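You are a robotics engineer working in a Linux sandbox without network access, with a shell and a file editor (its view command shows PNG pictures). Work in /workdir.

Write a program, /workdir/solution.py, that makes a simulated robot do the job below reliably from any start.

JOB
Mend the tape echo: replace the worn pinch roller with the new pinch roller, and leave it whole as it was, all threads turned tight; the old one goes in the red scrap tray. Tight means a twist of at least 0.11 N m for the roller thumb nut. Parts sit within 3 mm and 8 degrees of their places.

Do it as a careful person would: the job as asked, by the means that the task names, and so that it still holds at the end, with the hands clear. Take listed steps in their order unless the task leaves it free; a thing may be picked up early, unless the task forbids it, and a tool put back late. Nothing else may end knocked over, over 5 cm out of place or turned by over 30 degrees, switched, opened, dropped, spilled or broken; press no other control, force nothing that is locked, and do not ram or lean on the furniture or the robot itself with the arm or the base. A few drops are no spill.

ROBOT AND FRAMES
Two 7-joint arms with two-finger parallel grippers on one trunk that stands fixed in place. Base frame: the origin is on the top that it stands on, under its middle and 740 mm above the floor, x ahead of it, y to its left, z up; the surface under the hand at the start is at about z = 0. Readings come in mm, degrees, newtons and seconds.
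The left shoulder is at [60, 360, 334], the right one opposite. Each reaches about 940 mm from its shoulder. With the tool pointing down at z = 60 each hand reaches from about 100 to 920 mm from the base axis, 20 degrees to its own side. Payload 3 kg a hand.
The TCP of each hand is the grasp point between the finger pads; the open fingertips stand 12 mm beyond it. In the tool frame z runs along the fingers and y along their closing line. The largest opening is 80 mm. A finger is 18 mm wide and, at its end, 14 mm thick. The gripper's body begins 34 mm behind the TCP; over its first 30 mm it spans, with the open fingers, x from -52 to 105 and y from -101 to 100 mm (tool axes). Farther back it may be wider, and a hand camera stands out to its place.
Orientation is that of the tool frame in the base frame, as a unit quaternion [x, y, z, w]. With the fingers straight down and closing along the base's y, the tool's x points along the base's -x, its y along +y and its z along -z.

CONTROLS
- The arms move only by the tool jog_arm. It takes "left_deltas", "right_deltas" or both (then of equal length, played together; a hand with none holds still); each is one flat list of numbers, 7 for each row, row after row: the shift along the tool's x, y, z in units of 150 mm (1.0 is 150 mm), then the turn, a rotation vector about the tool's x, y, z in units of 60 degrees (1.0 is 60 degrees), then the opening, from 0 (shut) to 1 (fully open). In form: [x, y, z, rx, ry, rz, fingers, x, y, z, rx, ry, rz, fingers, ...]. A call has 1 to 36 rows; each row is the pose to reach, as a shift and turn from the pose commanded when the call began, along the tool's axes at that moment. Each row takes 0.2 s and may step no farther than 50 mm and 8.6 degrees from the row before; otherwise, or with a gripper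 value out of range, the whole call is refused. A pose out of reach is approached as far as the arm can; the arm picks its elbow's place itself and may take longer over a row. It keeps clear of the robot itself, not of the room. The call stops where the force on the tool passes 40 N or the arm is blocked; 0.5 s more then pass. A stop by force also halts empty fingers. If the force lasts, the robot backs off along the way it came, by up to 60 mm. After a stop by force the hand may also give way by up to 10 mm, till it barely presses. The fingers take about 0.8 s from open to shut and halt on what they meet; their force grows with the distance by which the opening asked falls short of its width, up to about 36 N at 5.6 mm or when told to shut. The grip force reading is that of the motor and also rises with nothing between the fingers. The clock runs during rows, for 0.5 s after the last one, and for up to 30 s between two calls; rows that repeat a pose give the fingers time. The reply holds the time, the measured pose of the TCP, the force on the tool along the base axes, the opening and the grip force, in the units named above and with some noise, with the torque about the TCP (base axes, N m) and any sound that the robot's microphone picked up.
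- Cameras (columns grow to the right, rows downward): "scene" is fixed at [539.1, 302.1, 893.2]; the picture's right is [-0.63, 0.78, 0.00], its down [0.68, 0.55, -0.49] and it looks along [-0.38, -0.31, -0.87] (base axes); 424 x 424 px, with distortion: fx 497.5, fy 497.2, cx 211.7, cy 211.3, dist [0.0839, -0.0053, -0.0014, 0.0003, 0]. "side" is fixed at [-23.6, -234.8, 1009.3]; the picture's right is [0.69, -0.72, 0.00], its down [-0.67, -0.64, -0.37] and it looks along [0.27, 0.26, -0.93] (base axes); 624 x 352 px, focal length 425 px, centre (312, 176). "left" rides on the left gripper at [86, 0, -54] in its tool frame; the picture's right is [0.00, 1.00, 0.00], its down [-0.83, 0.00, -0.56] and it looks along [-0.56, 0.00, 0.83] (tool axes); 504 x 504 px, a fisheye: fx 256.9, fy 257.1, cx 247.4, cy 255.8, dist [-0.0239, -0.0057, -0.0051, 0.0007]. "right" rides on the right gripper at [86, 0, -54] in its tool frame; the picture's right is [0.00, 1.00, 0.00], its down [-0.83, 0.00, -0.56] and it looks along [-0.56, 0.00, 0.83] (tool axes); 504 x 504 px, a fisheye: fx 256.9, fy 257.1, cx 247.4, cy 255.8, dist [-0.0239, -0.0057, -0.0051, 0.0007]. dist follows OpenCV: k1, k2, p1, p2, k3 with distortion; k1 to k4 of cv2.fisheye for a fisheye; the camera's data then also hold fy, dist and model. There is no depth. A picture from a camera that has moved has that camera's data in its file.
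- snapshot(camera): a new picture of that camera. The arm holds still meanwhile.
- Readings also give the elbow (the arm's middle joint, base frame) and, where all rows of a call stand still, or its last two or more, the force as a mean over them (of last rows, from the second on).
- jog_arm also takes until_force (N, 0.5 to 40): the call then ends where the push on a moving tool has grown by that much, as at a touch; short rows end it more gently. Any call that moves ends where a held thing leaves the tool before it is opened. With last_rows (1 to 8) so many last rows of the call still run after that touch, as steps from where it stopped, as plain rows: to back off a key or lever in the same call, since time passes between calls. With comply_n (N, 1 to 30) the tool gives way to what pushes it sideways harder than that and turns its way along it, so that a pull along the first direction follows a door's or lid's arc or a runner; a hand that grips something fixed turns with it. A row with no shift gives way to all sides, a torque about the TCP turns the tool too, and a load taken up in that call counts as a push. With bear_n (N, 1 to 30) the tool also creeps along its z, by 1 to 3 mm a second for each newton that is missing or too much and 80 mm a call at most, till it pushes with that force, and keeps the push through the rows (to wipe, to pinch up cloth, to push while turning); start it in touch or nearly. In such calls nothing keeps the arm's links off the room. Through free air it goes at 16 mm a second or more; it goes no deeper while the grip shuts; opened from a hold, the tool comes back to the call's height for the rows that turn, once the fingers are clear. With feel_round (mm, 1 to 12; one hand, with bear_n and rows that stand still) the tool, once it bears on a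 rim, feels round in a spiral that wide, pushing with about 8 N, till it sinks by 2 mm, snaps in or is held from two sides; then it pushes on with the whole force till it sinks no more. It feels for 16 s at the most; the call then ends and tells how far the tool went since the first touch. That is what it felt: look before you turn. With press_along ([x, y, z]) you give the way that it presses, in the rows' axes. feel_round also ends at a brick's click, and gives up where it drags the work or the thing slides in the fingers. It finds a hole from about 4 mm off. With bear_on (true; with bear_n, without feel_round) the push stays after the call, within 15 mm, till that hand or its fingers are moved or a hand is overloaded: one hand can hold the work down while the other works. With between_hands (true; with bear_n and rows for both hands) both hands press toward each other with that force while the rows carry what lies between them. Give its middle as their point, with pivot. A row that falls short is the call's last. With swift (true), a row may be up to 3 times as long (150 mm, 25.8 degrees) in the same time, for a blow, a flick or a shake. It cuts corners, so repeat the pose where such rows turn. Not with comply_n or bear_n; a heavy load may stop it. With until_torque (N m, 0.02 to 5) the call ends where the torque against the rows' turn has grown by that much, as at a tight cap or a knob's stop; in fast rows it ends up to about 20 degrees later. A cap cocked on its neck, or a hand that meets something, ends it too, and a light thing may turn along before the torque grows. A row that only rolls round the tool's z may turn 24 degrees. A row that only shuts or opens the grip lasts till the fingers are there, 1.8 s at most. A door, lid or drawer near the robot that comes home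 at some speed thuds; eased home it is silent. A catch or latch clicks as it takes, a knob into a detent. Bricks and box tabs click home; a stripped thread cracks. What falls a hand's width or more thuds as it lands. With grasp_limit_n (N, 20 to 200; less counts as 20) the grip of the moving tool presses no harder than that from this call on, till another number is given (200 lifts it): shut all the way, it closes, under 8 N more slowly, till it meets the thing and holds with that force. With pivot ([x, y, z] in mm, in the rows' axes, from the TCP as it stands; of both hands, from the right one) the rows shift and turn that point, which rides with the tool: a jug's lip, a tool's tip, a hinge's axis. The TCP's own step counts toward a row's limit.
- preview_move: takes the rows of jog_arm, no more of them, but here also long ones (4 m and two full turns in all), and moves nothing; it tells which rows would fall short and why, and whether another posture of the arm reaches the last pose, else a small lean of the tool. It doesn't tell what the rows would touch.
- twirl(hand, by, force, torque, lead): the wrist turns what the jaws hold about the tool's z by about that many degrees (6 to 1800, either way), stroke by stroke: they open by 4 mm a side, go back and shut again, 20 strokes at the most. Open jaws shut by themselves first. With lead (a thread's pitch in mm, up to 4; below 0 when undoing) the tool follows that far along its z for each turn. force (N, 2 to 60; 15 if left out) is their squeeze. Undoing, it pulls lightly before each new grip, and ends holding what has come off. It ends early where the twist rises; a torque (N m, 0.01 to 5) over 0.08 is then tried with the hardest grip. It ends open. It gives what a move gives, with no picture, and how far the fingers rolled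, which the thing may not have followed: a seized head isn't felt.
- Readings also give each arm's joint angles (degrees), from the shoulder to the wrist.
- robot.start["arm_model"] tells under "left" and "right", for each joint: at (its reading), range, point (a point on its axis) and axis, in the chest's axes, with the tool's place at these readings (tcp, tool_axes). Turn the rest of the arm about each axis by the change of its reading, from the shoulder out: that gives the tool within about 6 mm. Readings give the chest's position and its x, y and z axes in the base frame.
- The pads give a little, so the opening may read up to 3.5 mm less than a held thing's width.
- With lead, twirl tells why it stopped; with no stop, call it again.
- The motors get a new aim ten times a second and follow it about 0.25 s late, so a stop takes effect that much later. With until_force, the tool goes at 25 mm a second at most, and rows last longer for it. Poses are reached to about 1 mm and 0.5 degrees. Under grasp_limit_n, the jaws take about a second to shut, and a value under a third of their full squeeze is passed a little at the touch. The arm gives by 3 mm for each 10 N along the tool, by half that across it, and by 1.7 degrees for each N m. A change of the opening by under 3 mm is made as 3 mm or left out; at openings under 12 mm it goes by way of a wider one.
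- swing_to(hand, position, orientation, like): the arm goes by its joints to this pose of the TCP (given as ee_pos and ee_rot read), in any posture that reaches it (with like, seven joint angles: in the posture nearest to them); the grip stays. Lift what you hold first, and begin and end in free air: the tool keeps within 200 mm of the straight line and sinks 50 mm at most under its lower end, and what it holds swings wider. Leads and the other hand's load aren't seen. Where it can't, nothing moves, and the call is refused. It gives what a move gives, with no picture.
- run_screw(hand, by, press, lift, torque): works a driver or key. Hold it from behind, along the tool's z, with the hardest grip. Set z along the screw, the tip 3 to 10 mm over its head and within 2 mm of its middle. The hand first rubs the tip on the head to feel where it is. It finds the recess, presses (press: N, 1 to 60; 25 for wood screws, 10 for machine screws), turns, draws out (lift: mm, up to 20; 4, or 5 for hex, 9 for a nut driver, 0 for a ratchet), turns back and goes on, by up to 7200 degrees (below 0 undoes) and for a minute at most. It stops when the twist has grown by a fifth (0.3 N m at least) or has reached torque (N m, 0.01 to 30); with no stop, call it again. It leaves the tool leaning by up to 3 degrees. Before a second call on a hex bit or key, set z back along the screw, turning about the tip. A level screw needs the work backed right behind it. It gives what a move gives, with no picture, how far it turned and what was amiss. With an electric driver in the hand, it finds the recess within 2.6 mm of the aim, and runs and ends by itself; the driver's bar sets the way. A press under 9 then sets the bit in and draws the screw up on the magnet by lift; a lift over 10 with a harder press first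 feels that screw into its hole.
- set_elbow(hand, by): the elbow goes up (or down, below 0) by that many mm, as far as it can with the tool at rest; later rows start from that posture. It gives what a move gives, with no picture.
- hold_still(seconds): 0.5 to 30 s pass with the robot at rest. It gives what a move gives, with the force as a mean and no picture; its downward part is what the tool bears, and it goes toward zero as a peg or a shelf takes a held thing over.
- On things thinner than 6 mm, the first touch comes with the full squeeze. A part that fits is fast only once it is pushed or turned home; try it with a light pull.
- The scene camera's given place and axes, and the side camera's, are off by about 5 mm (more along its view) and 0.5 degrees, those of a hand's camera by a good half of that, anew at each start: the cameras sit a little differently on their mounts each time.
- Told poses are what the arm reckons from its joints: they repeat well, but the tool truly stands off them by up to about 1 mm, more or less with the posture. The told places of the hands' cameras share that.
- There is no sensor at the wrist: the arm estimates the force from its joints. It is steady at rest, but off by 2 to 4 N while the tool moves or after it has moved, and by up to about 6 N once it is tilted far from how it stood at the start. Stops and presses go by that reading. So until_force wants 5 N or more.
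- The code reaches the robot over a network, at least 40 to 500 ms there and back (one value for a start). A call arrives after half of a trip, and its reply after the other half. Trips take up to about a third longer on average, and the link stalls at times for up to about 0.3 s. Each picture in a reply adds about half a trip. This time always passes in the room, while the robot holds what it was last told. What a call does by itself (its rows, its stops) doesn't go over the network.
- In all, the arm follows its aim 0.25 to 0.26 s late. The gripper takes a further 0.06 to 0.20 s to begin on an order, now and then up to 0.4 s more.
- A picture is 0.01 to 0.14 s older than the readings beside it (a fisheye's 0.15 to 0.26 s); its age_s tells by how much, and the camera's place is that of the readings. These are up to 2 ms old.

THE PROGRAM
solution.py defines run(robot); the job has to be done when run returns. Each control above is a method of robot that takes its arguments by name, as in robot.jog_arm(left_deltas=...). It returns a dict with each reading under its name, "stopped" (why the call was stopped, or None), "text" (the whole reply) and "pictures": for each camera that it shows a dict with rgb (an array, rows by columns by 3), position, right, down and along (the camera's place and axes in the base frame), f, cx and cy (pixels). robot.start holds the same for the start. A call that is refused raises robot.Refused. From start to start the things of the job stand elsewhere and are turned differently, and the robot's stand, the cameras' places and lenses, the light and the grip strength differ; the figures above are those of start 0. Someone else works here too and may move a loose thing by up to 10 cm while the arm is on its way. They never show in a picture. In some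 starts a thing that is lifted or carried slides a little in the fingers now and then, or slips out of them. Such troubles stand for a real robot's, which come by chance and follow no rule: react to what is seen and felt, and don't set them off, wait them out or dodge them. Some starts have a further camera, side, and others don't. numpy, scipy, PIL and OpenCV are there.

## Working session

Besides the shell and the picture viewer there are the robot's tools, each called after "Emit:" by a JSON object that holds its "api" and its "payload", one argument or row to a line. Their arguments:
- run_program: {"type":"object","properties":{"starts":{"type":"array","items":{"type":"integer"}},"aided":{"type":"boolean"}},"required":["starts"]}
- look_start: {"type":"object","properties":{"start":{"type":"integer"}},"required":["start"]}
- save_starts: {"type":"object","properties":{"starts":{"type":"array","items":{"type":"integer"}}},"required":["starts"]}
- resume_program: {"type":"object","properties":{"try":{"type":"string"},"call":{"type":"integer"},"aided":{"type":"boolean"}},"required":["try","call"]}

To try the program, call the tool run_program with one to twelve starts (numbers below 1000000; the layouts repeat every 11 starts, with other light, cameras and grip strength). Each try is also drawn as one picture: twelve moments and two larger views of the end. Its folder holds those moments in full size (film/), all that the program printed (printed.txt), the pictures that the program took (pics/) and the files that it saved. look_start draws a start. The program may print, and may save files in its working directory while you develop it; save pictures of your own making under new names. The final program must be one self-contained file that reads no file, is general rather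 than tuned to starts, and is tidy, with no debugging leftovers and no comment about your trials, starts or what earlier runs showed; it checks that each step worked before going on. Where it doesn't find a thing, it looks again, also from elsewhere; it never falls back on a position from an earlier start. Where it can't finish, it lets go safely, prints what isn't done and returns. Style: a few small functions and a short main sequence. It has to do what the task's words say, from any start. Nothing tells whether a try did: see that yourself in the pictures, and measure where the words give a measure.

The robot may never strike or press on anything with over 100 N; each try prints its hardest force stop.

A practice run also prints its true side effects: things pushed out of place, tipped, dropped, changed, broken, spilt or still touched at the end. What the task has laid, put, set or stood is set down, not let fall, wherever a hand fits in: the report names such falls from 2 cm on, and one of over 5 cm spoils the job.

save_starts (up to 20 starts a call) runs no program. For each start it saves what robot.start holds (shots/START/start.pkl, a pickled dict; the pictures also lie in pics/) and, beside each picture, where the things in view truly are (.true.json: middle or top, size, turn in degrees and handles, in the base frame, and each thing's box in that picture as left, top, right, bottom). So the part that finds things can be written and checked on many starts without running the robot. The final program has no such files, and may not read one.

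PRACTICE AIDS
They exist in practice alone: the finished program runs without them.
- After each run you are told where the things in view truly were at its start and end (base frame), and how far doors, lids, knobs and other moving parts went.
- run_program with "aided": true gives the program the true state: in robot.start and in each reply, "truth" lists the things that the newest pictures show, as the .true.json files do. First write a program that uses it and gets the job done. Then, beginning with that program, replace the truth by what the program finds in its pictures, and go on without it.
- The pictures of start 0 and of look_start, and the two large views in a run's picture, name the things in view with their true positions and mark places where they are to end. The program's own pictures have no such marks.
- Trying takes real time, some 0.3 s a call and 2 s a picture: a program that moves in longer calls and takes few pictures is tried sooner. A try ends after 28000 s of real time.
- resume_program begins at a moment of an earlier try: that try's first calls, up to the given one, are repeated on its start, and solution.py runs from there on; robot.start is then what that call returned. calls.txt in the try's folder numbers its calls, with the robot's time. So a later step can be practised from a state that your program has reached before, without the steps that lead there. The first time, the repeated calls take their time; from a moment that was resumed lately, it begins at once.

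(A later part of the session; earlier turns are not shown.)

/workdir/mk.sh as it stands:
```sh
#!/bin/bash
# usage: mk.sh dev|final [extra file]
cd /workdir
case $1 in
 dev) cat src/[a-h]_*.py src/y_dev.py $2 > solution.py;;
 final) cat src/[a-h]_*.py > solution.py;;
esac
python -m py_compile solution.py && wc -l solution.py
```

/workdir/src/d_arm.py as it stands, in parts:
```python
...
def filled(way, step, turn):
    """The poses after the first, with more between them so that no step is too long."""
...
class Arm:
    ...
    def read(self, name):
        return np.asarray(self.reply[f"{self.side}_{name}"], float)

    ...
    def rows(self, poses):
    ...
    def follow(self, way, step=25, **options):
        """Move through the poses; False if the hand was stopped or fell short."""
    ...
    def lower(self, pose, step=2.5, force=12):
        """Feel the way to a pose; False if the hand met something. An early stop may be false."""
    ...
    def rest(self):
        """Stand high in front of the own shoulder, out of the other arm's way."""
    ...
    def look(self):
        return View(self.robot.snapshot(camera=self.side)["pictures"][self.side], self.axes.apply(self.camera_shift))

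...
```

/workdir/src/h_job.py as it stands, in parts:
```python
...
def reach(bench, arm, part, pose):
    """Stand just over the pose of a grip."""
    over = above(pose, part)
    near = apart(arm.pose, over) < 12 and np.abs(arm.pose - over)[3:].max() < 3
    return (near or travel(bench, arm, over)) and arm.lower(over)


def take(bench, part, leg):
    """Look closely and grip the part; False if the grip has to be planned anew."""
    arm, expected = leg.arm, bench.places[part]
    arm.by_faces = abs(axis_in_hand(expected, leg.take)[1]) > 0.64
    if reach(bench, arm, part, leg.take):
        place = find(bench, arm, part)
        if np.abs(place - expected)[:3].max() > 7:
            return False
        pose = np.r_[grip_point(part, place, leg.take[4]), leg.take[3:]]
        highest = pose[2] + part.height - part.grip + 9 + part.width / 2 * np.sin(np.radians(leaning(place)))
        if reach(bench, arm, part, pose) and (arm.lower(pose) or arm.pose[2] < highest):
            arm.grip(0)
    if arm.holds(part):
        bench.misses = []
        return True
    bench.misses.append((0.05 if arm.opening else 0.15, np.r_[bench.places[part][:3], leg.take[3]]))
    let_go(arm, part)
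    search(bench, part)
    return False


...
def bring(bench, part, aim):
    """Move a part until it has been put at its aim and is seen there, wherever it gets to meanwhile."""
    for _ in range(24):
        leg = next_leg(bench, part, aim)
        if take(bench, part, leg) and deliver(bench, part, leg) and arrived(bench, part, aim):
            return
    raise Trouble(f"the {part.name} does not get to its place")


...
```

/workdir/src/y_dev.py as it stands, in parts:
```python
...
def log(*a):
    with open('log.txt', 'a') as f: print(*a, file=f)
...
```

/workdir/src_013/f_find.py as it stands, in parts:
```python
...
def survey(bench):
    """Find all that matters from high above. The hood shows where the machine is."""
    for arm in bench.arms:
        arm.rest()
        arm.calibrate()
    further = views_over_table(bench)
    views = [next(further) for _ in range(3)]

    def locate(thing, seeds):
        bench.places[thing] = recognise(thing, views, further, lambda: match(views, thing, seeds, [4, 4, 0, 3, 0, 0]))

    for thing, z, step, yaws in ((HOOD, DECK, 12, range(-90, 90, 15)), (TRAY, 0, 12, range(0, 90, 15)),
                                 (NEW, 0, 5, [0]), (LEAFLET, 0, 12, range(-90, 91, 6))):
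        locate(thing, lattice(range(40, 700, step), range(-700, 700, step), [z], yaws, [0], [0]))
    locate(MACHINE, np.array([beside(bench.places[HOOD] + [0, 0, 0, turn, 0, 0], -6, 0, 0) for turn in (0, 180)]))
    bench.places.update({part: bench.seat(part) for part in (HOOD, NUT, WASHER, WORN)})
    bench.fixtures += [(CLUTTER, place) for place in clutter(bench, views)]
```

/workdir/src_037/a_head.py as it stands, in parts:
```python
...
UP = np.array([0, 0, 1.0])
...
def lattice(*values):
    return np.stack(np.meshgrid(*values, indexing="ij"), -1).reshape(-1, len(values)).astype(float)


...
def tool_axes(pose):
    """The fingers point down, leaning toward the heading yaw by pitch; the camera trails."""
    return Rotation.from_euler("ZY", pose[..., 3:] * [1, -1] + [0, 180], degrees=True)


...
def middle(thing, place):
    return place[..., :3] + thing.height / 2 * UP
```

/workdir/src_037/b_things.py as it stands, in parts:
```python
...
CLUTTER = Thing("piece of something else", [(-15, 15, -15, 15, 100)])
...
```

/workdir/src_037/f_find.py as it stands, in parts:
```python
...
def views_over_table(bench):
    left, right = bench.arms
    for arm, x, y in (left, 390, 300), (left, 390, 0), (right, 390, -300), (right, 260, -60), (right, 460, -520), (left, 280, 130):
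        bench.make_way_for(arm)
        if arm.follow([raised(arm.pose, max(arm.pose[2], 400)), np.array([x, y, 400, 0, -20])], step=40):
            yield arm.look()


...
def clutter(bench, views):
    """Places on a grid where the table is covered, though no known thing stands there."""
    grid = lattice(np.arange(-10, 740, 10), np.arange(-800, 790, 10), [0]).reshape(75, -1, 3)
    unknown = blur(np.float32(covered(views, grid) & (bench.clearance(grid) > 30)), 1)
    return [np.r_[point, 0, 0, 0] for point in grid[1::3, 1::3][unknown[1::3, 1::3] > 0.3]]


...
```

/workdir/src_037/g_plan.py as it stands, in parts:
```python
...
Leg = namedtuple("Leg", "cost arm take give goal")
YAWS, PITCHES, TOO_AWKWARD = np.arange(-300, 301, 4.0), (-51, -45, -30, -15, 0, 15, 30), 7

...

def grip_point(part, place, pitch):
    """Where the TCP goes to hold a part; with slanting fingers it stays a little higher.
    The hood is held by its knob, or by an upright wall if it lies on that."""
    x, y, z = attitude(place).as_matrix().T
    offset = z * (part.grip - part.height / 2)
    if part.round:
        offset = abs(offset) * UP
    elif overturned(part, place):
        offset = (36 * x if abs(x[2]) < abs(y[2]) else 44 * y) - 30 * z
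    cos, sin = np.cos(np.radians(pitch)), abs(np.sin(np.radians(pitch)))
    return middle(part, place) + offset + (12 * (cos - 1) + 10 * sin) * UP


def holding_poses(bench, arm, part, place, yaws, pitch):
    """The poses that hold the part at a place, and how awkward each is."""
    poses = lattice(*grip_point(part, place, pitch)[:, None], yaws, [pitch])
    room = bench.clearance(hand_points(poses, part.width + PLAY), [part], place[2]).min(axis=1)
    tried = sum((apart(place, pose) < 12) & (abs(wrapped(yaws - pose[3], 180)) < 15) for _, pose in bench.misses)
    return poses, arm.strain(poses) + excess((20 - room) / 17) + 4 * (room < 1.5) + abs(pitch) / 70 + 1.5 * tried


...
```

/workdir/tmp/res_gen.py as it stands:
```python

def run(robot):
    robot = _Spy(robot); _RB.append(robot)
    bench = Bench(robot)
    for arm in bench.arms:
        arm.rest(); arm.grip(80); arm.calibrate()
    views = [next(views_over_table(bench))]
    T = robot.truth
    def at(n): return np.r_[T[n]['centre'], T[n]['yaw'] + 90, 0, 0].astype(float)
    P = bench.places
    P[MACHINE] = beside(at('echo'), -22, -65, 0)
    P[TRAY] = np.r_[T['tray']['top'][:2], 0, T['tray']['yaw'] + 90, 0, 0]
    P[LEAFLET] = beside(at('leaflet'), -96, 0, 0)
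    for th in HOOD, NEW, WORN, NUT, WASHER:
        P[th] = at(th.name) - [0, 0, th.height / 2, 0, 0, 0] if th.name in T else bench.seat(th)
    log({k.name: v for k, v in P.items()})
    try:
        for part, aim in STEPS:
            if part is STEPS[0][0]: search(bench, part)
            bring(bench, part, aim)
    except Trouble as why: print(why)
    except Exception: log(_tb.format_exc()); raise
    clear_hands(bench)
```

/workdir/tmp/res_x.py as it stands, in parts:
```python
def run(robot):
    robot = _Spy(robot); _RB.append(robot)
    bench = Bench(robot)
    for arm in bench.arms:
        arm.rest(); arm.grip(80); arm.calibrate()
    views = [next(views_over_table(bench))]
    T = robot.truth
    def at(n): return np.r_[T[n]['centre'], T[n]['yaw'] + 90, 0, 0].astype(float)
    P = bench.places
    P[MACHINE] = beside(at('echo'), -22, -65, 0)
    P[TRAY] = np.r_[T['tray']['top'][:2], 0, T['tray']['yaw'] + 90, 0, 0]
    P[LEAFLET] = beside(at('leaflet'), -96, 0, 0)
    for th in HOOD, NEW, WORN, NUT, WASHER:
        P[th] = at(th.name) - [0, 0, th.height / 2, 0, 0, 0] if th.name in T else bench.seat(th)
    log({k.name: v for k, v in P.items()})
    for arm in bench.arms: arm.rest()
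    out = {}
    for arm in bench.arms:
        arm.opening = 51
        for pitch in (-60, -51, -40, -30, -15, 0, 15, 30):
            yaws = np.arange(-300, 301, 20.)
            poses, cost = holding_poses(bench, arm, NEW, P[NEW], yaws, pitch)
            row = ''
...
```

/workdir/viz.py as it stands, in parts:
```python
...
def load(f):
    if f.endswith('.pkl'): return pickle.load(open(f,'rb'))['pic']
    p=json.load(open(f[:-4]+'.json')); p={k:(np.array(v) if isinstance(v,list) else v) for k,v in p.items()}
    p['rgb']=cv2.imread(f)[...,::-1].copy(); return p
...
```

```bash
cd /workdir && python - <<'E'
import pickle
o=pickle.load(open('runs/042_start155/reach.pkl','rb'))
for k in [('right',-51,0.),('right',-51,20.),('right',-51,-20.),('right',-60,20.),('right',-60,-20.),('left',-51,0.),('left',-51,20.),('left',-60,20.),('left',30,-180.)]: print(k,o[k])
E
cat tmp/res_gen.py | sed '/^    try:/,$d' > tmp/res_x.py && cat >> tmp/res_x.py <<'E'
    for arm in bench.arms: arm.rest()
    arm = bench.arms[1]; arm.opening = 51
    for pitch in (-45, -51, -55, -60, -65, -70, -75):
        row = ''
        for x in range(130, 215, 6):
            pose = np.array([x, -360, 22, 0, pitch])
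            ps = filled([arm.pose, np.array([300, -360, 145, 0, pitch]), np.array([x + 30, -360, 60, 0, pitch]), pose], 30, 10); ps = ps[::-(len(ps) // 36 + 1)][::-1]
            t = robot._r.preview_move(**arm.rows(ps))['text']
            row += '%d:%s ' % (x, 'OK' if 'short' not in t else 'a' if 'another posture' in t else '.' if 'no clear' in t else 'm')
        log(pitch, row)
    arm.follow([np.array([260, -380, 145, 0, -45])])
    for pitch in (-45, -51, -55, -60, -65, -70):
        arm.follow([np.array([260, -380, 60, 0, pitch])])
        arm.lower(np.array([260, -380, 5, 0, pitch]), step=1.5, force=6)
        arm.follow([np.array([260, -380, 60, 0, pitch])])
    arm.follow([np.array([260, -380, 160, 0, -45])])
E
./mk.sh dev tmp/res_x.py
```

```text
('right', -51, 0.0) (np.float64(1.6639905670959751), 19, "right hand would fall short: row 19 (row 19: the arm would meet the robot's body; short by 31.0 mm and 0.0 degrees; no clear posture reaches the last pose from here; it does with the tool turned by [-7.0, 11.0, 8.0] degrees about the base axes)")
('right', -51, 20.0) (np.float64(1.7838700148501085), 19, "right hand would fall short: row 17, 18, 19 (row 17: the arm would meet the robot's body; short by 22.0 mm and 1.0 degrees; no clear posture reaches the last pose from here; it does with the tool turned by [-10.0, 8.0, 8.0] degrees about the base axes)")
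('right', -51, -20.0) (np.float64(1.851566833925323), 19, "right hand would fall short: row 17, 18, 19 (row 17: the arm would meet the robot's body; short by 23.0 mm and 1.0 degrees; no clear posture reaches the last pose from here; it does with the tool turned by [-3.0, 12.0, 8.0] degrees about the base axes)")
('right', -60, 20.0) (np.float64(1.2597394724067366), 19, "right hand would fall short: row 17, 18, 19 (row 17: the arm would meet the robot's body; short by 22.0 mm and 2.0 degrees; another posture of the arm reaches the last pose)")
('right', -60, -20.0) (np.float64(1.2603890808021305), 19, "right hand would fall short: row 17, 18, 19 (row 17: the arm would meet the robot's body; short by 23.0 mm and 2.0 degrees; another posture of the arm reaches the last pose)")
('left', -51, 0.0) (np.float64(1.9122928334654006), 28, "left hand would fall short: row 28 (row 28: the arm would meet the robot's body; short by 33.0 mm and 0.0 degrees; no clear posture reaches the last pose from here; it does with the tool turned by [-13.0, 21.0, 17.0] degrees about the base axes)")
('left', -51, 20.0) (np.float64(1.606992895158637), 28, "left hand would fall short: row 26, 27, 28 (row 26: the arm would meet the robot's body; short by 9.0 mm and 0.0 degrees; no clear posture reaches the last pose from here; it does with the tool turned by [-10.0, 8.0, 8.0] degrees about the base axes)")
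('left', -60, 20.0) (np.float64(1.8513399387945255), 28, "left hand would fall short: row 26, 27, 28 (row 26: the arm would meet the robot's body; short by 9.0 mm and 0.0 degrees; another posture of the arm reaches the last pose)")
('left', 30, -180.0) (np.float64(0.831583176034315), 28, "left hand would fall short: row 27, 28 (row 27: the arm would meet the robot's body; short by 23.0 mm and 0.0 degrees; no clear posture reaches the last pose from here; it does with the tool turned by [-9.0, 11.0, 5.0] degrees about the base axes)")
1029 solution.py
```

Emit:
{"api": "resume_program", "payload": {
  "try": "037_start155",
  "call": 129,
  "aided": true
}}

```text
start 155: the program ran to its end; ended at 552 s after 144 calls; force stops 5, the hardest at 64 N; side effects: none; picture: runs/043_start155/film.png
truly, at the start (base frame, mm): tape echo middle [246.0, 23.0, 55.0], turned -74.0 degrees; new pinch roller middle [204.0, -281.0, 8.0], turned 53.0 degrees; green roller hood middle [248.0, -44.0, 101.0], turned -74.0 degrees; red scrap tray inside top [274.0, 339.0, 4.0], turned -101.0 degrees; tape echo leaflet middle [560.0, 70.0, 133.0], turned -89.0 degrees; pen pot middle [510.0, 470.0, 49.0], turned -71.0 degrees; duct tape middle [520.0, -380.0, 24.0], turned -105.0 degrees
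truly, at the end (base frame, mm): tape echo middle [246.0, 23.0, 55.0], turned -74.0 degrees; new pinch roller middle [178.0, -353.0, 8.0], turned 60.0 degrees; white roller washer middle [302.0, 48.0, 76.0], turned -38.0 degrees; roller thumb nut middle [318.0, -10.0, 78.0], turned -78.0 degrees; green roller hood middle [325.0, -189.0, 38.0], turned -74.0 degrees; worn pinch roller middle [274.0, 340.0, 12.0], turned -75.0 degrees; red scrap tray inside top [274.0, 340.0, 4.0], turned -102.0 degrees; enamel mug middle [361.0, -455.0, 40.0], turned -103.0 degrees; duct tape middle [520.0, -380.0, 24.0], turned -105.0 degrees
```

```bash
cd /workdir && grep -E "^-[0-9]|stopped" runs/043_start155/log.txt | cut -c1-200
```

```text
-45 130:. 136:. 142:. 148:. 154:. 160:. 166:. 172:. 178:. 184:. 190:. 196:OK 202:OK 208:OK 214:OK 
-51 130:. 136:. 142:. 148:. 154:. 160:. 166:. 172:. 178:. 184:OK 190:OK 196:OK 202:OK 208:OK 214:OK 
-55 130:. 136:. 142:. 148:. 154:. 160:. 166:. 172:. 178:OK 184:OK 190:OK 196:OK 202:OK 208:OK 214:OK 
-60 130:. 136:. 142:. 148:. 154:. 160:. 166:OK 172:OK 178:OK 184:OK 190:OK 196:OK 202:OK 208:OK 214:OK 
-65 130:. 136:. 142:. 148:. 154:. 160:a 166:OK 172:OK 178:OK 184:OK 190:OK 196:OK 202:OK 208:OK 214:OK 
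-70 130:. 136:. 142:. 148:. 154:a 160:a 166:OK 172:OK 178:OK 184:OK 190:OK 196:OK 202:OK 208:OK 214:OK 
-75 130:. 136:. 142:. 148:. 154:a 160:a 166:OK 172:OK 178:OK 184:OK 190:OK 196:OK 202:OK 208:OK 214:OK 
17 t527 lower jog_a r {'right_deltas': 22, 'until_force': 6} [ 260.2 -380.    54.7] y-0.2 p-44.9 op 51.0 g 0.0 F [1.3, 1.0, 0.9] q [ -1  11  -3 160  -2  54  -1]  stopped in row 5 (right hand): the for
18 t528 lower jog_a r {'right_deltas': 22, 'until_force': 6} [ 260.1 -380.    54.7] y-0.3 p-44.8 op 51.0 g 0.1 F [1.3, -1.4, -0.3] q [ -1  11  -3 160  -2  54  -1]  stopped in row 2 (right hand): the f
21 t532 lower jog_a r {'right_deltas': 22, 'until_force': 6} [ 260.9 -379.9   61.4] y0.3 p-50.6 op 51.0 g 0.1 F [0.4, 1.1, 3.1] q [  0  13  -2 156  -3  61  -1]  stopped in row 3 (right hand): the forc
22 t533 lower jog_a r {'right_deltas': 22, 'until_force': 6} [ 260.  -380.1   61.4] y0.2 p-50.8 op 51.0 g 0.0 F [-0.7, -1.7, 1.7] q [ -1  13  -2 156  -2  61  -2]  stopped in row 2 (right hand): the fo
25 t536 lower jog_a r {'right_deltas': 22, 'until_force': 6} [ 260.7 -380.    62.5] y-0.6 p-53.6 op 51.0 g 0.0 F [-0.2, -1.0, 0.0] q [  0  15  -3 154  -2  64   0]  stopped in row 2 (right hand): the f
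26 t537 lower jog_a r {'right_deltas': 22, 'until_force': 6} [ 260.8 -380.    62.9] y-0.6 p-53.6 op 51.0 g 0.1 F [2.0, -0.5, 0.5] q [ -1  15  -3 154  -2  64  -1]  stopped in row 2 (right hand): the fo
29 t540 lower jog_a r {'right_deltas': 22, 'until_force': 6} [ 259.9 -379.7   65.1] y-1.1 p-56.7 op 51.0 g 0.0 F [1.5, 1.1, 0.2] q [  0  17  -3 152  -2  68   1]  stopped in row 2 (right hand): the for
31 t542  jog_a r {'right_deltas': 1} [ 260.4 -380.    66.9] y-1.2 p-57.6 op 51.0 g 0.0 F [1.0, 0.6, 1.3] q [  0  17  -3 151  -3  69   2]  stopped in row 1 (right hand): the force on the tool passed it
32 t543 lower jog_a r {'right_deltas': 22, 'until_force': 6} [ 259.8 -380.3   65.7] y-0.8 p-58.9 op 51.0 g 0.0 F [0.4, -1.6, 1.2] q [  0  18  -3 151  -2  70   0]  stopped in row 2 (right hand): the fo
33 t544 lower jog_a r {'right_deltas': 22, 'until_force': 6} [ 259.8 -380.1   66.8] y-0.9 p-59.1 op 51.0 g 0.0 F [1.0, 1.3, 0.9] q [ -1  18  -3 151  -2  70  -1]  stopped in row 2 (right hand): the for
34 t546  jog_a r {'right_deltas': 1} [ 260.6 -380.5   67.3] y-1.0 p-61.3 op 51.0 g 0.1 F [2.1, -0.2, 1.5] q [  0  20  -3 149  -2  73   0]  stopped in row 1 (right hand): the force on the tool passed i
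35 t547  jog_a r {'right_deltas': 2} [ 260.5 -380.4   69.4] y-1.1 p-64.8 op 51.0 g 0.0 F [2.4, -1.6, -1.6] q [  0  22  -3 147  -2  76   2]  stopped in row 2 (right hand): the force on the tool passed 
36 t548 lower jog_a r {'right_deltas': 22, 'until_force': 6} [ 261.1 -380.2   70.6] y-0.7 p-65.1 op 51.0 g 0.1 F [0.6, -0.3, -0.7] q [  0  22  -3 146  -2  77   1]  stopped in row 2 (right hand): the f
37 t549 lower jog_a r {'right_deltas': 22, 'until_force': 6} [ 260.8 -380.3   70.8] y-0.8 p-65.3 op 51.0 g 0.0 F [2.1, -1.6, -0.3] q [  0  22  -3 146  -2  77   1]  stopped in row 2 (right hand): the f
38 t550  jog_a r {'right_deltas': 1} [ 261.  -380.2   71. ] y-0.9 p-65.8 op 51.0 g 0.0 F [0.2, 1.5, -0.1] q [  0  22  -3 146  -2  78   1]  stopped in row 1 (right hand): the force on the tool passed i
```

```bash
cd /workdir && cat tmp/res_gen.py | sed '/^    try:/,$d' > tmp/res_x.py && cat >> tmp/res_x.py <<'E'
    for arm in bench.arms: arm.rest()
    arm = bench.arms[1]; arm.opening = 51
    arm.follow([np.array([260, -353, 200, 0, -51])])
    for pitch, x in ((-51, 186), (-55, 184), (-60, 184), (-64, 184)):
        arm.follow([np.array([x + 45, -353, 75, 0, pitch])])
        arm.lower(np.array([x + 15, -353, 40, 0, pitch]))
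        arm.lower(np.array([x, -353, 30, 0, pitch]))
        log('touch', pitch)
        arm.follow([np.array([x, -353, 5, 0, pitch])], step=1.5, until_force=6)
        arm.look()
        arm.follow([np.array([x + 45, -353, 75, 0, pitch])])
    arm.follow([np.array([260, -380, 200, 0, -45])])
E
./mk.sh dev tmp/res_x.py
```

```text
1025 solution.py
```

Emit:
{"api": "resume_program", "payload": {
  "try": "037_start155",
  "call": 129,
  "aided": true
}}

```text
start 155: the program ran to its end; ended at 548 s after 43 calls; force stops 0; side effects: none; picture: runs/044_start155/film.png
truly, at the start (base frame, mm): tape echo middle [246.0, 23.0, 55.0], turned -74.0 degrees; new pinch roller middle [204.0, -281.0, 8.0], turned 53.0 degrees; green roller hood middle [248.0, -44.0, 101.0], turned -74.0 degrees; red scrap tray inside top [274.0, 339.0, 4.0], turned -101.0 degrees; tape echo leaflet middle [560.0, 70.0, 133.0], turned -89.0 degrees; pen pot middle [510.0, 470.0, 49.0], turned -71.0 degrees; duct tape middle [520.0, -380.0, 24.0], turned -105.0 degrees
truly, at the end (base frame, mm): tape echo middle [246.0, 23.0, 55.0], turned -74.0 degrees; new pinch roller middle [178.0, -353.0, 8.0], turned 60.0 degrees; white roller washer middle [302.0, 48.0, 76.0], turned -38.0 degrees; roller thumb nut middle [318.0, -10.0, 78.0], turned -78.0 degrees; green roller hood middle [325.0, -189.0, 38.0], turned -74.0 degrees; worn pinch roller middle [274.0, 340.0, 12.0], turned -75.0 degrees; red scrap tray inside top [274.0, 340.0, 4.0], turned -102.0 degrees; enamel mug middle [364.0, -455.0, 40.0], turned -101.0 degrees; duct tape middle [520.0, -380.0, 24.0], turned -105.0 degrees
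```

```bash
cd /workdir && grep -E "^touch|stopped" runs/044_start155/log.txt | cut -c1-200
```

```text
touch -51
19 t508  jog_a r {'right_deltas': 17, 'until_force': 6} [ 185.9 -353.    14.5] y-0.2 p-51.0 op 51.0 g 0.1 F [-0.4, -1.1, 2.4] q [  1  20   1 166   2  46   0]  stopped in row 12 (right hand): the force
touch -55
25 t521  jog_a r {'right_deltas': 17, 'until_force': 6} [ 184.2 -353.3   16.3] y-0.3 p-54.7 op 51.0 g 0.1 F [2.1, -0.4, 1.7] q [  1  22   1 163   1  50   0]  stopped in row 11 (right hand): the force 
29 t528 lower jog_a r {'right_deltas': 19, 'until_force': 12} [ 201.9 -353.2   44.5] y0.3 p-58.2 op 51.0 g 0.1 F [0.9, -2.1, 0.8] q [  1  18   0 160   1  60   2]  stopped in row 19 (right hand): the f
30 t530 lower jog_a r {'right_deltas': 10, 'until_force': 12} [ 198.5 -352.9   41.3] y0.3 p-58.2 op 51.0 g 0.2 F [0.2, -0.6, 2.6] q [  1  18   1 160   1  59   1]  stopped in row 4 (right hand): the fo
31 t531 lower jog_a r {'right_deltas': 8, 'until_force': 12} [ 197.  -353.1   40.5] y-0.0 p-58.2 op 51.0 g 0.2 F [1.8, -1.1, -2.2] q [  1  19   1 161   1  59   0]  stopped in row 3 (right hand): the f
touch -60
32 t532  jog_a r {'right_deltas': 22, 'until_force': 6} [ 197.5 -352.9   41.2] y0.0 p-58.3 op 51.0 g 0.0 F [1.9, 0.2, 0.6] q [  1  18   1 161   1  59   1]  stopped in row 2 (right hand): the force on 
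36 t538 lower jog_a r {'right_deltas': 19, 'until_force': 12} [ 212.9 -352.8   57.3] y0.3 p-62.5 op 51.0 g 0.1 F [1.7, -0.7, -0.2] q [  1  19   1 156   1  67   1]  stopped in row 13 (right hand): the 
37 t540 lower jog_a r {'right_deltas': 9, 'until_force': 12} [ 212.  -352.8   55. ] y0.6 p-62.3 op 51.0 g 0.0 F [0.7, -1.1, 4.3] q [  1  19   1 156   1  67   1]  stopped in row 3 (right hand): the for
38 t542 lower jog_a r {'right_deltas': 16, 'until_force': 12} [ 207.2 -352.9   52. ] y0.4 p-61.1 op 51.0 g 0.1 F [0.5, -1.1, -1.0] q [  1  19   1 158   1  65   1]  stopped in row 5 (right hand): the f
39 t544 lower jog_a r {'right_deltas': 13, 'until_force': 12} [ 201.9 -353.2   47.8] y0.6 p-61.0 op 51.0 g 0.1 F [0.3, -2.6, 1.6] q [  1  19   1 158   1  63   1]  stopped in row 5 (right hand): the fo
touch -64
40 t545  jog_a r {'right_deltas': 22, 'until_force': 6} [ 202.2 -352.7   48.4] y0.6 p-61.1 op 51.0 g 0.0 F [2.4, -1.5, 0.5] q [  1  19   1 158   1  64   1]  stopped in row 2 (right hand): the force on
```

```bash
cd /workdir && python - <<'E'
p='src/g_plan.py'; s=open(p).read()
s=s.replace("(-51, -45, -30, -15, 0, 15, 30)","(-55, -45, -30, -15, 0, 15, 30)")
s=s.replace('''def grip_point(part, place, pitch):
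    """Where the TCP goes to hold a part; with slanting fingers it stays a little higher.
''','''def grips(part, place, yaws, pitch):
    """The poses that hold a part; slanting fingers stay a little higher, and short of its middle.
''')
s=s.replace('''    return middle(part, place) + offset + (12 * (cos - 1) + 10 * sin) * UP
''','''    poses = lattice(*(middle(part, place) + offset + (12 * (cos - 1) + 10 * sin) * UP)[:, None], yaws, [pitch])
    poses[:, :2] -= tool_axes(poses).apply(UP)[:, :2] * max(0, abs(pitch) / 2 - 19)
    return poses
''')
s=s.replace('''    poses = lattice(*grip_point(part, place, pitch)[:, None], yaws, [pitch])
''','''    poses = grips(part, place, yaws, pitch)
''')
open(p,'w').write(s)
p='src/h_job.py'; s=open(p).read()
s=s.replace('''        pose = np.r_[grip_point(part, place, leg.take[4]), leg.take[3:]]
''','''        pose, = grips(part, place, leg.take[3:4], leg.take[4])
''')
open(p,'w').write(s)
E
grep -n grip_point src/*.py
python - <<'E'
s=open('/workdir/tmp/res_gen.py').read()
s=s.replace("views = [next(views_over_table(bench))]","more = views_over_table(bench); views = [next(more) for _ in range(3)]")
s=s.replace("    log({k.name","    bench.fixtures += [(CLUTTER, place) for place in clutter(bench, views)]\n    log({k.name")
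open('/workdir/tmp/res_gen.py','w').write(s)
E
cat tmp/res_gen.py > tmp/res_x.py; echo 'STEPS = [(NEW, "seat")]' >> tmp/res_x.py; ./mk.sh dev tmp/res_x.py
```

```text
1024 solution.py
```

Emit:
{"api": "resume_program", "payload": {
  "try": "037_start155",
  "call": 129,
  "aided": true
}}

```text
start 155: the program ran to its end; ended at 866 s after 202 calls; force stops 0; side effects: none; picture: runs/045_start155/film.png
truly, at the start (base frame, mm): tape echo middle [246.0, 23.0, 55.0], turned -74.0 degrees; new pinch roller middle [204.0, -281.0, 8.0], turned 53.0 degrees; green roller hood middle [248.0, -44.0, 101.0], turned -74.0 degrees; red scrap tray inside top [274.0, 339.0, 4.0], turned -101.0 degrees; tape echo leaflet middle [560.0, 70.0, 133.0], turned -89.0 degrees; pen pot middle [510.0, 470.0, 49.0], turned -71.0 degrees; duct tape middle [520.0, -380.0, 24.0], turned -105.0 degrees
truly, at the end (base frame, mm): tape echo middle [246.0, 23.0, 55.0], turned -74.0 degrees; new pinch roller middle [242.0, -46.0, 84.0], turned 79.0 degrees; white roller washer middle [302.0, 48.0, 76.0], turned -38.0 degrees; roller thumb nut middle [318.0, -10.0, 78.0], turned -78.0 degrees; green roller hood middle [325.0, -189.0, 38.0], turned -74.0 degrees; worn pinch roller middle [274.0, 340.0, 12.0], turned -75.0 degrees; red scrap tray inside top [274.0, 340.0, 4.0], turned -102.0 degrees
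```

```bash
cd /workdir && sed -n '/LEG/,$p' runs/045_start155/log.txt | sed -E 's/q \[[^]]*\]//; s/(left|right)_deltas/n/; s/jog_a //' | cut -c1-200 | head -70; grep -c preview runs/045_start155/log.txt; cat tmp/res_gen.py > tmp/res_x.py; echo 'STEPS = [(WORN, "tray")]' >> tmp/res_x.py; sed -i 's/range(24):/range(24):/' src/h_job.py; ./mk.sh dev tmp/res_x.py; sed -i 's/for _ in range(24):/for _ in range(5):/' solution.py
```

```text
   LEG new roller seat right cost 3.15 [ 185.9 -352.6   17.1    4.   -55. ] [288.2 120.8  89.1  36.  -55. ] [282.6 116.7  72.   16.    0.    0. ] 2.1s
46 t551 take>reach>travel r {'n': 1} [ 339.6 -389.   620.3] y0.1 p-0.1 op 51.0 g 0.0 F [0.4, 0.1, -0.1]   
47 t556 take>reach>travel r {'n': 22} [ 259.7 -360.1  199.5] y2.7 p-40.2 op 51.0 g 0.0 F [-0.7, -2.6, 0.8]   
48 t558 take>reach>travel r {'n': 8} [ 229.3 -349.9  145.1] y4.1 p-54.9 op 51.0 g 0.1 F [1.0, -0.8, 1.8]   
49 t564 take>reach>lower r {'n': 22, 'until_force': 12} [ 229.3 -349.2   90.4] y4.1 p-54.9 op 51.0 g 0.2 F [1.0, -0.2, 1.0]   
50 t568 take>reach>lower r {'n': 18, 'until_force': 12} [ 230.  -350.    50.7] y3.4 p-53.3 op 51.0 g 0.2 F [2.1, 0.6, -1.3]   stopped in row 18 (right hand): the force on the tool changed by as much a
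      T enamel mug [350.0, -450.0, 40.0] yaw -102.0 tilt 0 [0.0, 80.0]
51 t570 take>let_go>grip r {'n': 2} [ 230.4 -349.5   52.1] y3.6 p-53.0 op 51.0 g 0.0 F [0.8, 0.3, 3.9]   
      T enamel mug [350.0, -450.0, 40.0] yaw -102.0 tilt 0 [0.0, 80.0]
52 t572 take>let_go r {'n': 6} [ 269.9 -347.1   80.8] y3.6 p-53.4 op 51.0 g 0.1 F [1.0, 0.7, -0.3]   
      T enamel mug [352.0, -450.0, 40.0] yaw -102.0 tilt 0 [0.0, 80.0]
53 t572 take>let_go>lift_elbow set_e r {'by': 300} [ 269.6 -347.2   80.6] y3.6 p-53.5 op 51.0 g 0.0 F [1.1, 0.6, -0.3]   
   SEARCH new roller [ 178.9 -353.1    0.   107.     0.     0. ]
54 preview {'n': 11} ok
55 t574 search>search>views_round>travel r {'n': 5} [ 269.5 -348.2  144.6] y3.6 p-53.4 op 51.0 g 0.0 F [0.8, -1.2, -1.0]   
56 t577 search>search>views_round>travel r {'n': 8} [ 235.4 -279.5  200.1] y3.6 p-20.1 op 51.0 g 0.0 F [0.3, -0.4, -1.1]   
57 snap right take>search>search>views_round ('search', 'new roller', array([ 178.9, -353.1,    0. ,  107. ,    0. ,    0. ]), array([242.8, -45.5,   0. ,  16. ,   0. ,   0. ]), {'tape echo': array([2
58 preview {'n': 9} ok
59 t579 search>search>views_round>travel r {'n': 1} [ 235.6 -279.4  200.2] y3.6 p-20.2 op 51.0 g 0.1 F [0.3, -0.5, -1.3]   
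60 t581 search>search>views_round>travel r {'n': 8} [ 242.5 -419.7  200.2] y3.2 p-20.2 op 51.0 g 0.1 F [0.5, -1.1, 0.2]   
61 snap right take>search>search>views_round ('search', 'new roller', array([ 178.9, -353.1,    0. ,  107. ,    0. ,    0. ]), array([242.8, -45.5,   0. ,  16. ,   0. ,   0. ]), {'tape echo': array([2
62 preview {'n': 7} ok
63 t583 search>search>views_round>travel r {'n': 1} [ 242.5 -419.8  200.1] y3.1 p-20.3 op 51.0 g 0.2 F [0.5, -1.2, 0.4]   
64 t585 search>search>views_round>travel r {'n': 6} [ 329.1 -343.7  199.7] y3.2 p-19.9 op 51.0 g 0.1 F [1.0, 0.5, -0.7]   
65 snap right take>search>search>views_round ('search', 'new roller', array([ 178.9, -353.1,    0. ,  107. ,    0. ,    0. ]), array([242.8, -45.5,   0. ,  16. ,   0. ,   0. ]), {'tape echo': array([2
      M new roller 3 views 60000 score 0.74 [ 178.1 -353.5   -0.3   31.6   -3.2    3.8] err [ 0.1 -0.5 -0.3  0. ] tilt 0 13.4s
      M new roller 3 views 3000 score 0.69 [ 178.5 -353.2    0.    35.8    0.     0. ] err [ 0.5 -0.2  0.   0. ] tilt 0 0.7s
      M new roller 3 views 3000 score 0.71 [ 178.7 -353.6   -0.4  127.8   -4.2   -2.9] err [ 0.7 -0.6 -0.4  0. ] tilt 0 0.7s
      M new roller 3 views 3000 score 0.68 [ 178.4 -354.4    0.5   32.6  -10.8   -0.1] err [ 0.4 -1.4  0.5  0. ] tilt 0 0.7s
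      M new roller 3 views 3000 score 0.51 [ 177.2 -352.5    5.5  -15.1    6.6   30.3] err [-0.8  0.5  5.5  0. ] tilt 0  <<<< 0.7s
      M new roller 3 views 3000 score 0.39 [ 178.9 -353.4    7.6  -69.4  -58.7  -53.6] err [ 0.9 -0.4  7.6  0. ] tilt 0  <<<< 0.7s
      M new roller 3 views 1 score 0.72 [ 178.5 -353.2    0.    35.8    0.     0. ] err [ 0.5 -0.2  0.   0. ] tilt 0 0.1s
66 t613 next_leg>first_followable>make_way_for>rest r {'n': 6} [ 328.2 -345.1  340.5] y3.1 p-19.7 op 51.0 g 0.1 F [-0.5, -1.7, -2.8]   
67 t616 next_leg>first_followable>make_way_for>rest swing r {'position': [340.0, -388.9080000000001, 620.0], 'orientation': [0, 1, 0, 0], 'like': [0, -42, 0, 112, 0, 110, 0]} [ 340.1 -388.9  619.6] y0
68 preview {'n': 28} left hand would fall short: row 17, 18, 19 (row 17: the arm would meet the robot's body; short by 20.0 mm and 3.0 degrees; another posture of the arm reaches the last pose)
69 preview {'n': 28} left hand would fall short: row 26, 27, 28 (row 26: the arm would meet the other arm; short by 30.0 mm and 3.0 degrees; no clear posture reaches the last pose from here; it does w
70 preview {'n': 28} left hand would fall short: row 17, 18, 19, 20, 21, 22, 23, 24, 25, 26, 27, 28 (row 17: the arm would meet the robot's body; short by 10.0 mm and 2.0 degrees; another posture of t
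71 preview {'n': 28} left hand would fall short: row 26, 27, 28 (row 26: the arm would meet the robot's body; short by 15.0 mm and 2.0 degrees; no clear posture reaches the last pose from here)
72 preview {'n': 33} right hand would fall short: row 18, 19, 20 (row 18: the arm would meet the robot's body; short by 40.0 mm and 0.0 degrees; another posture of the arm reaches the last pose)
73 preview {'n': 19} right hand would fall short: row 17, 18, 19 (row 17: the arm would meet the robot's body; short by 4.0 mm and 0.0 degrees; another posture of the arm reaches the last pose)
74 preview {'n': 33} right hand would fall short: row 17, 18, 19, 20 (row 17: the arm would meet the robot's body; short by 4.0 mm and 1.0 degrees; another posture of the arm reaches the last pose)
75 preview {'n': 19} right hand would fall short: row 17, 18, 19 (row 17: the arm would meet the robot's body; short by 20.0 mm and 1.0 degrees; another posture of the arm reaches the last pose)
76 preview {'n': 28} left hand would fall short: row 17, 18, 19 (row 17: the arm would meet the robot's body; short by 20.0 mm and 3.0 degrees; another posture of the arm reaches the last pose)
77 preview {'n': 28} left hand would fall short: row 26, 27, 28 (row 26: the arm would meet the other arm; short by 30.0 mm and 3.0 degrees; no clear posture reaches the last pose from here; it does w
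78 preview {'n': 28} left hand would fall short: row 17, 18, 19, 20, 21, 22, 23, 24, 25, 26, 27, 28 (row 17: the arm would meet the robot's body; short by 10.0 mm and 2.0 degrees; another posture of t
79 preview {'n': 28} left hand would fall short: row 26, 27, 28 (row 26: the arm would meet the robot's body; short by 15.0 mm and 2.0 degrees; no clear posture reaches the last pose from here)
80 preview {'n': 33} right hand would fall short: row 18, 19, 20 (row 18: the arm would meet the robot's body; short by 40.0 mm and 0.0 degrees; another posture of the arm reaches the last pose)
81 preview {'n': 19} right hand would fall short: row 17, 18, 19 (row 17: the arm would meet the robot's body; short by 4.0 mm and 0.0 degrees; another posture of the arm reaches the last pose)
82 preview {'n': 33} right hand would fall short: row 17, 18, 19, 20 (row 17: the arm would meet the robot's body; short by 4.0 mm and 1.0 degrees; another posture of the arm reaches the last pose)
83 preview {'n': 19} right hand would fall short: row 17, 18, 19 (row 17: the arm would meet the robot's body; short by 20.0 mm and 1.0 degrees; another posture of the arm reaches the last pose)
84 preview {'n': 28} left hand would fall short: row 18, 19, 20 (row 18: the arm would meet the robot's body; short by 50.0 mm and 0.0 degrees; another posture of the arm reaches the last pose)
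85 preview {'n': 28} left hand would fall short: row 27, 28 (row 27: the arm would meet the robot's body; short by 24.0 mm and 0.0 degrees; no clear posture reaches the last pose from here; it does wi
86 preview {'n': 28} left hand would fall short: row 17, 18, 19, 20 (row 17: the arm would meet the robot's body; short by 9.0 mm and 0.0 degrees; another posture of the arm reaches the last pose)
87 preview {'n': 28} left hand would fall short: row 26, 27, 28 (row 26: the arm would meet the robot's body; short by 12.0 mm and 0.0 degrees; no clear posture reaches the last pose from here; it doe
88 preview {'n': 28} left hand would fall short: row 18, 19 (row 18: the arm would meet the robot's body; short by 13.0 mm and 0.0 degrees; another posture of the arm reaches the last pose)
89 preview {'n': 28} left hand would fall short: row 26, 27, 28 (row 26: the arm would meet the robot's body; short by 7.0 mm and 0.0 degrees; another posture of the arm reaches the last pose)
90 preview {'n': 28} left hand would fall short: row 18, 19, 20 (row 18: the arm would meet the robot's body; short by 49.0 mm and 0.0 degrees; another posture of the arm reaches the last pose)
91 preview {'n': 28} left hand would fall short: row 27, 28 (row 27: the arm would meet the robot's body; short by 23.0 mm and 0.0 degrees; no clear posture reaches the last pose from here; it does wi
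92 preview {'n': 34} right hand would fall short: row 18, 19, 20, 22 (row 18: the arm would meet the robot's body; short by 50.0 mm and 1.0 degrees; another posture of the arm reaches the last pose)
93 preview {'n': 19} right hand would fall short: row 17, 18, 19 (row 17: the arm would meet the robot's body; short by 13.0 mm and 1.0 degrees; no clear posture reaches the last pose from here; it do
94 preview {'n': 28} left hand would fall short: row 18, 19 (row 18: the arm would meet the robot's body; short by 29.0 mm and 1.0 degrees; another posture of the arm reaches the last pose)
95 preview {'n': 28} left hand would fall short: row 26, 27, 28 (row 26: the arm would meet the robot's body; short by 16.0 mm and 1.0 degrees; another posture of the arm reaches the last pose)
96 preview {'n': 28} left hand would fall short: row 17, 18, 19, 20, 21, 22 (row 17: the arm would meet the other arm; short by 39.0 mm and 7.0 degrees; another posture of the arm reaches the last pos
97 preview {'n': 28} left hand would fall short: row 25, 27, 28 (row 25: the arm would meet the other arm; short by 21.0 mm and 5.0 degrees; no clear posture reaches the last pose from here; it does w
98 preview {'n': 28} left hand would fall short: row 16, 18, 19, 20, 21, 22 (row 16: the arm would meet the other arm; short by 10.0 mm and 2.0 degrees; another posture of the arm reaches the last pos
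99 preview {'n': 28} left hand would fall short: row 25, 27, 28 (row 25: the arm would meet the other arm; short by 21.0 mm and 5.0 degrees; no clear posture reaches the last pose from here)
100 preview {'n': 28} left hand would fall short: row 17, 18, 19, 20 (row 17: the arm would meet the robot's body; short by 19.0 mm and 1.0 degrees; another posture of the arm reaches the last pose)
101 preview {'n': 28} left hand would fall short: row 26, 27, 28 (row 26: the arm would meet the robot's body; short by 29.0 mm and 1.0 degrees; no clear posture reaches the last pose from here; it do
102 preview {'n': 34} ok
   LEG new roller seat right cost 4.66 [ 185.4 -352.7   17.1    4.   -55. ] [288.2 120.8  89.1  36.  -55. ] [282.6 116.7  72.   16.    0.    0. ] 2.3s
84
1024 solution.py
```

Emit:
{"api": "resume_program", "payload": {
  "try": "037_start153",
  "call": 89,
  "aided": true
}}

```text
start 153: the program ran to its end; ended at 660 s after 146 calls; force stops 1, the hardest at 40 N; side effects: none; picture: runs/046_start153/film.png
truly, at the start (base frame, mm): tape echo middle [285.0, -98.0, 55.0], turned -68.0 degrees; new pinch roller middle [224.0, -381.0, 8.0], turned 20.0 degrees; green roller hood middle [294.0, -165.0, 101.0], turned -68.0 degrees; red scrap tray inside top [199.0, 195.0, 4.0], turned -103.0 degrees; tape echo leaflet middle [563.0, -184.0, 133.0], turned -88.0 degrees; enamel mug middle [350.0, -600.0, 40.0], turned -102.0 degrees; duct tape middle [520.0, -530.0, 24.0], turned -105.0 degrees; pen pot middle [510.0, 320.0, 49.0], turned -71.0 degrees
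truly, at the end (base frame, mm): tape echo middle [285.0, -98.0, 55.0], turned -68.0 degrees; new pinch roller middle [224.0, -381.0, 8.0], turned 20.0 degrees; white roller washer middle [337.0, -65.0, 76.0], turned -73.0 degrees; roller thumb nut middle [360.0, -120.0, 78.0], turned -78.0 degrees; green roller hood middle [355.0, -310.0, 38.0], turned -67.0 degrees; worn pinch roller middle [285.0, -62.0, 70.0], turned -88.0 degrees; red scrap tray inside top [199.0, 195.0, 4.0], turned -103.0 degrees
the worn roller does not get to its place
```

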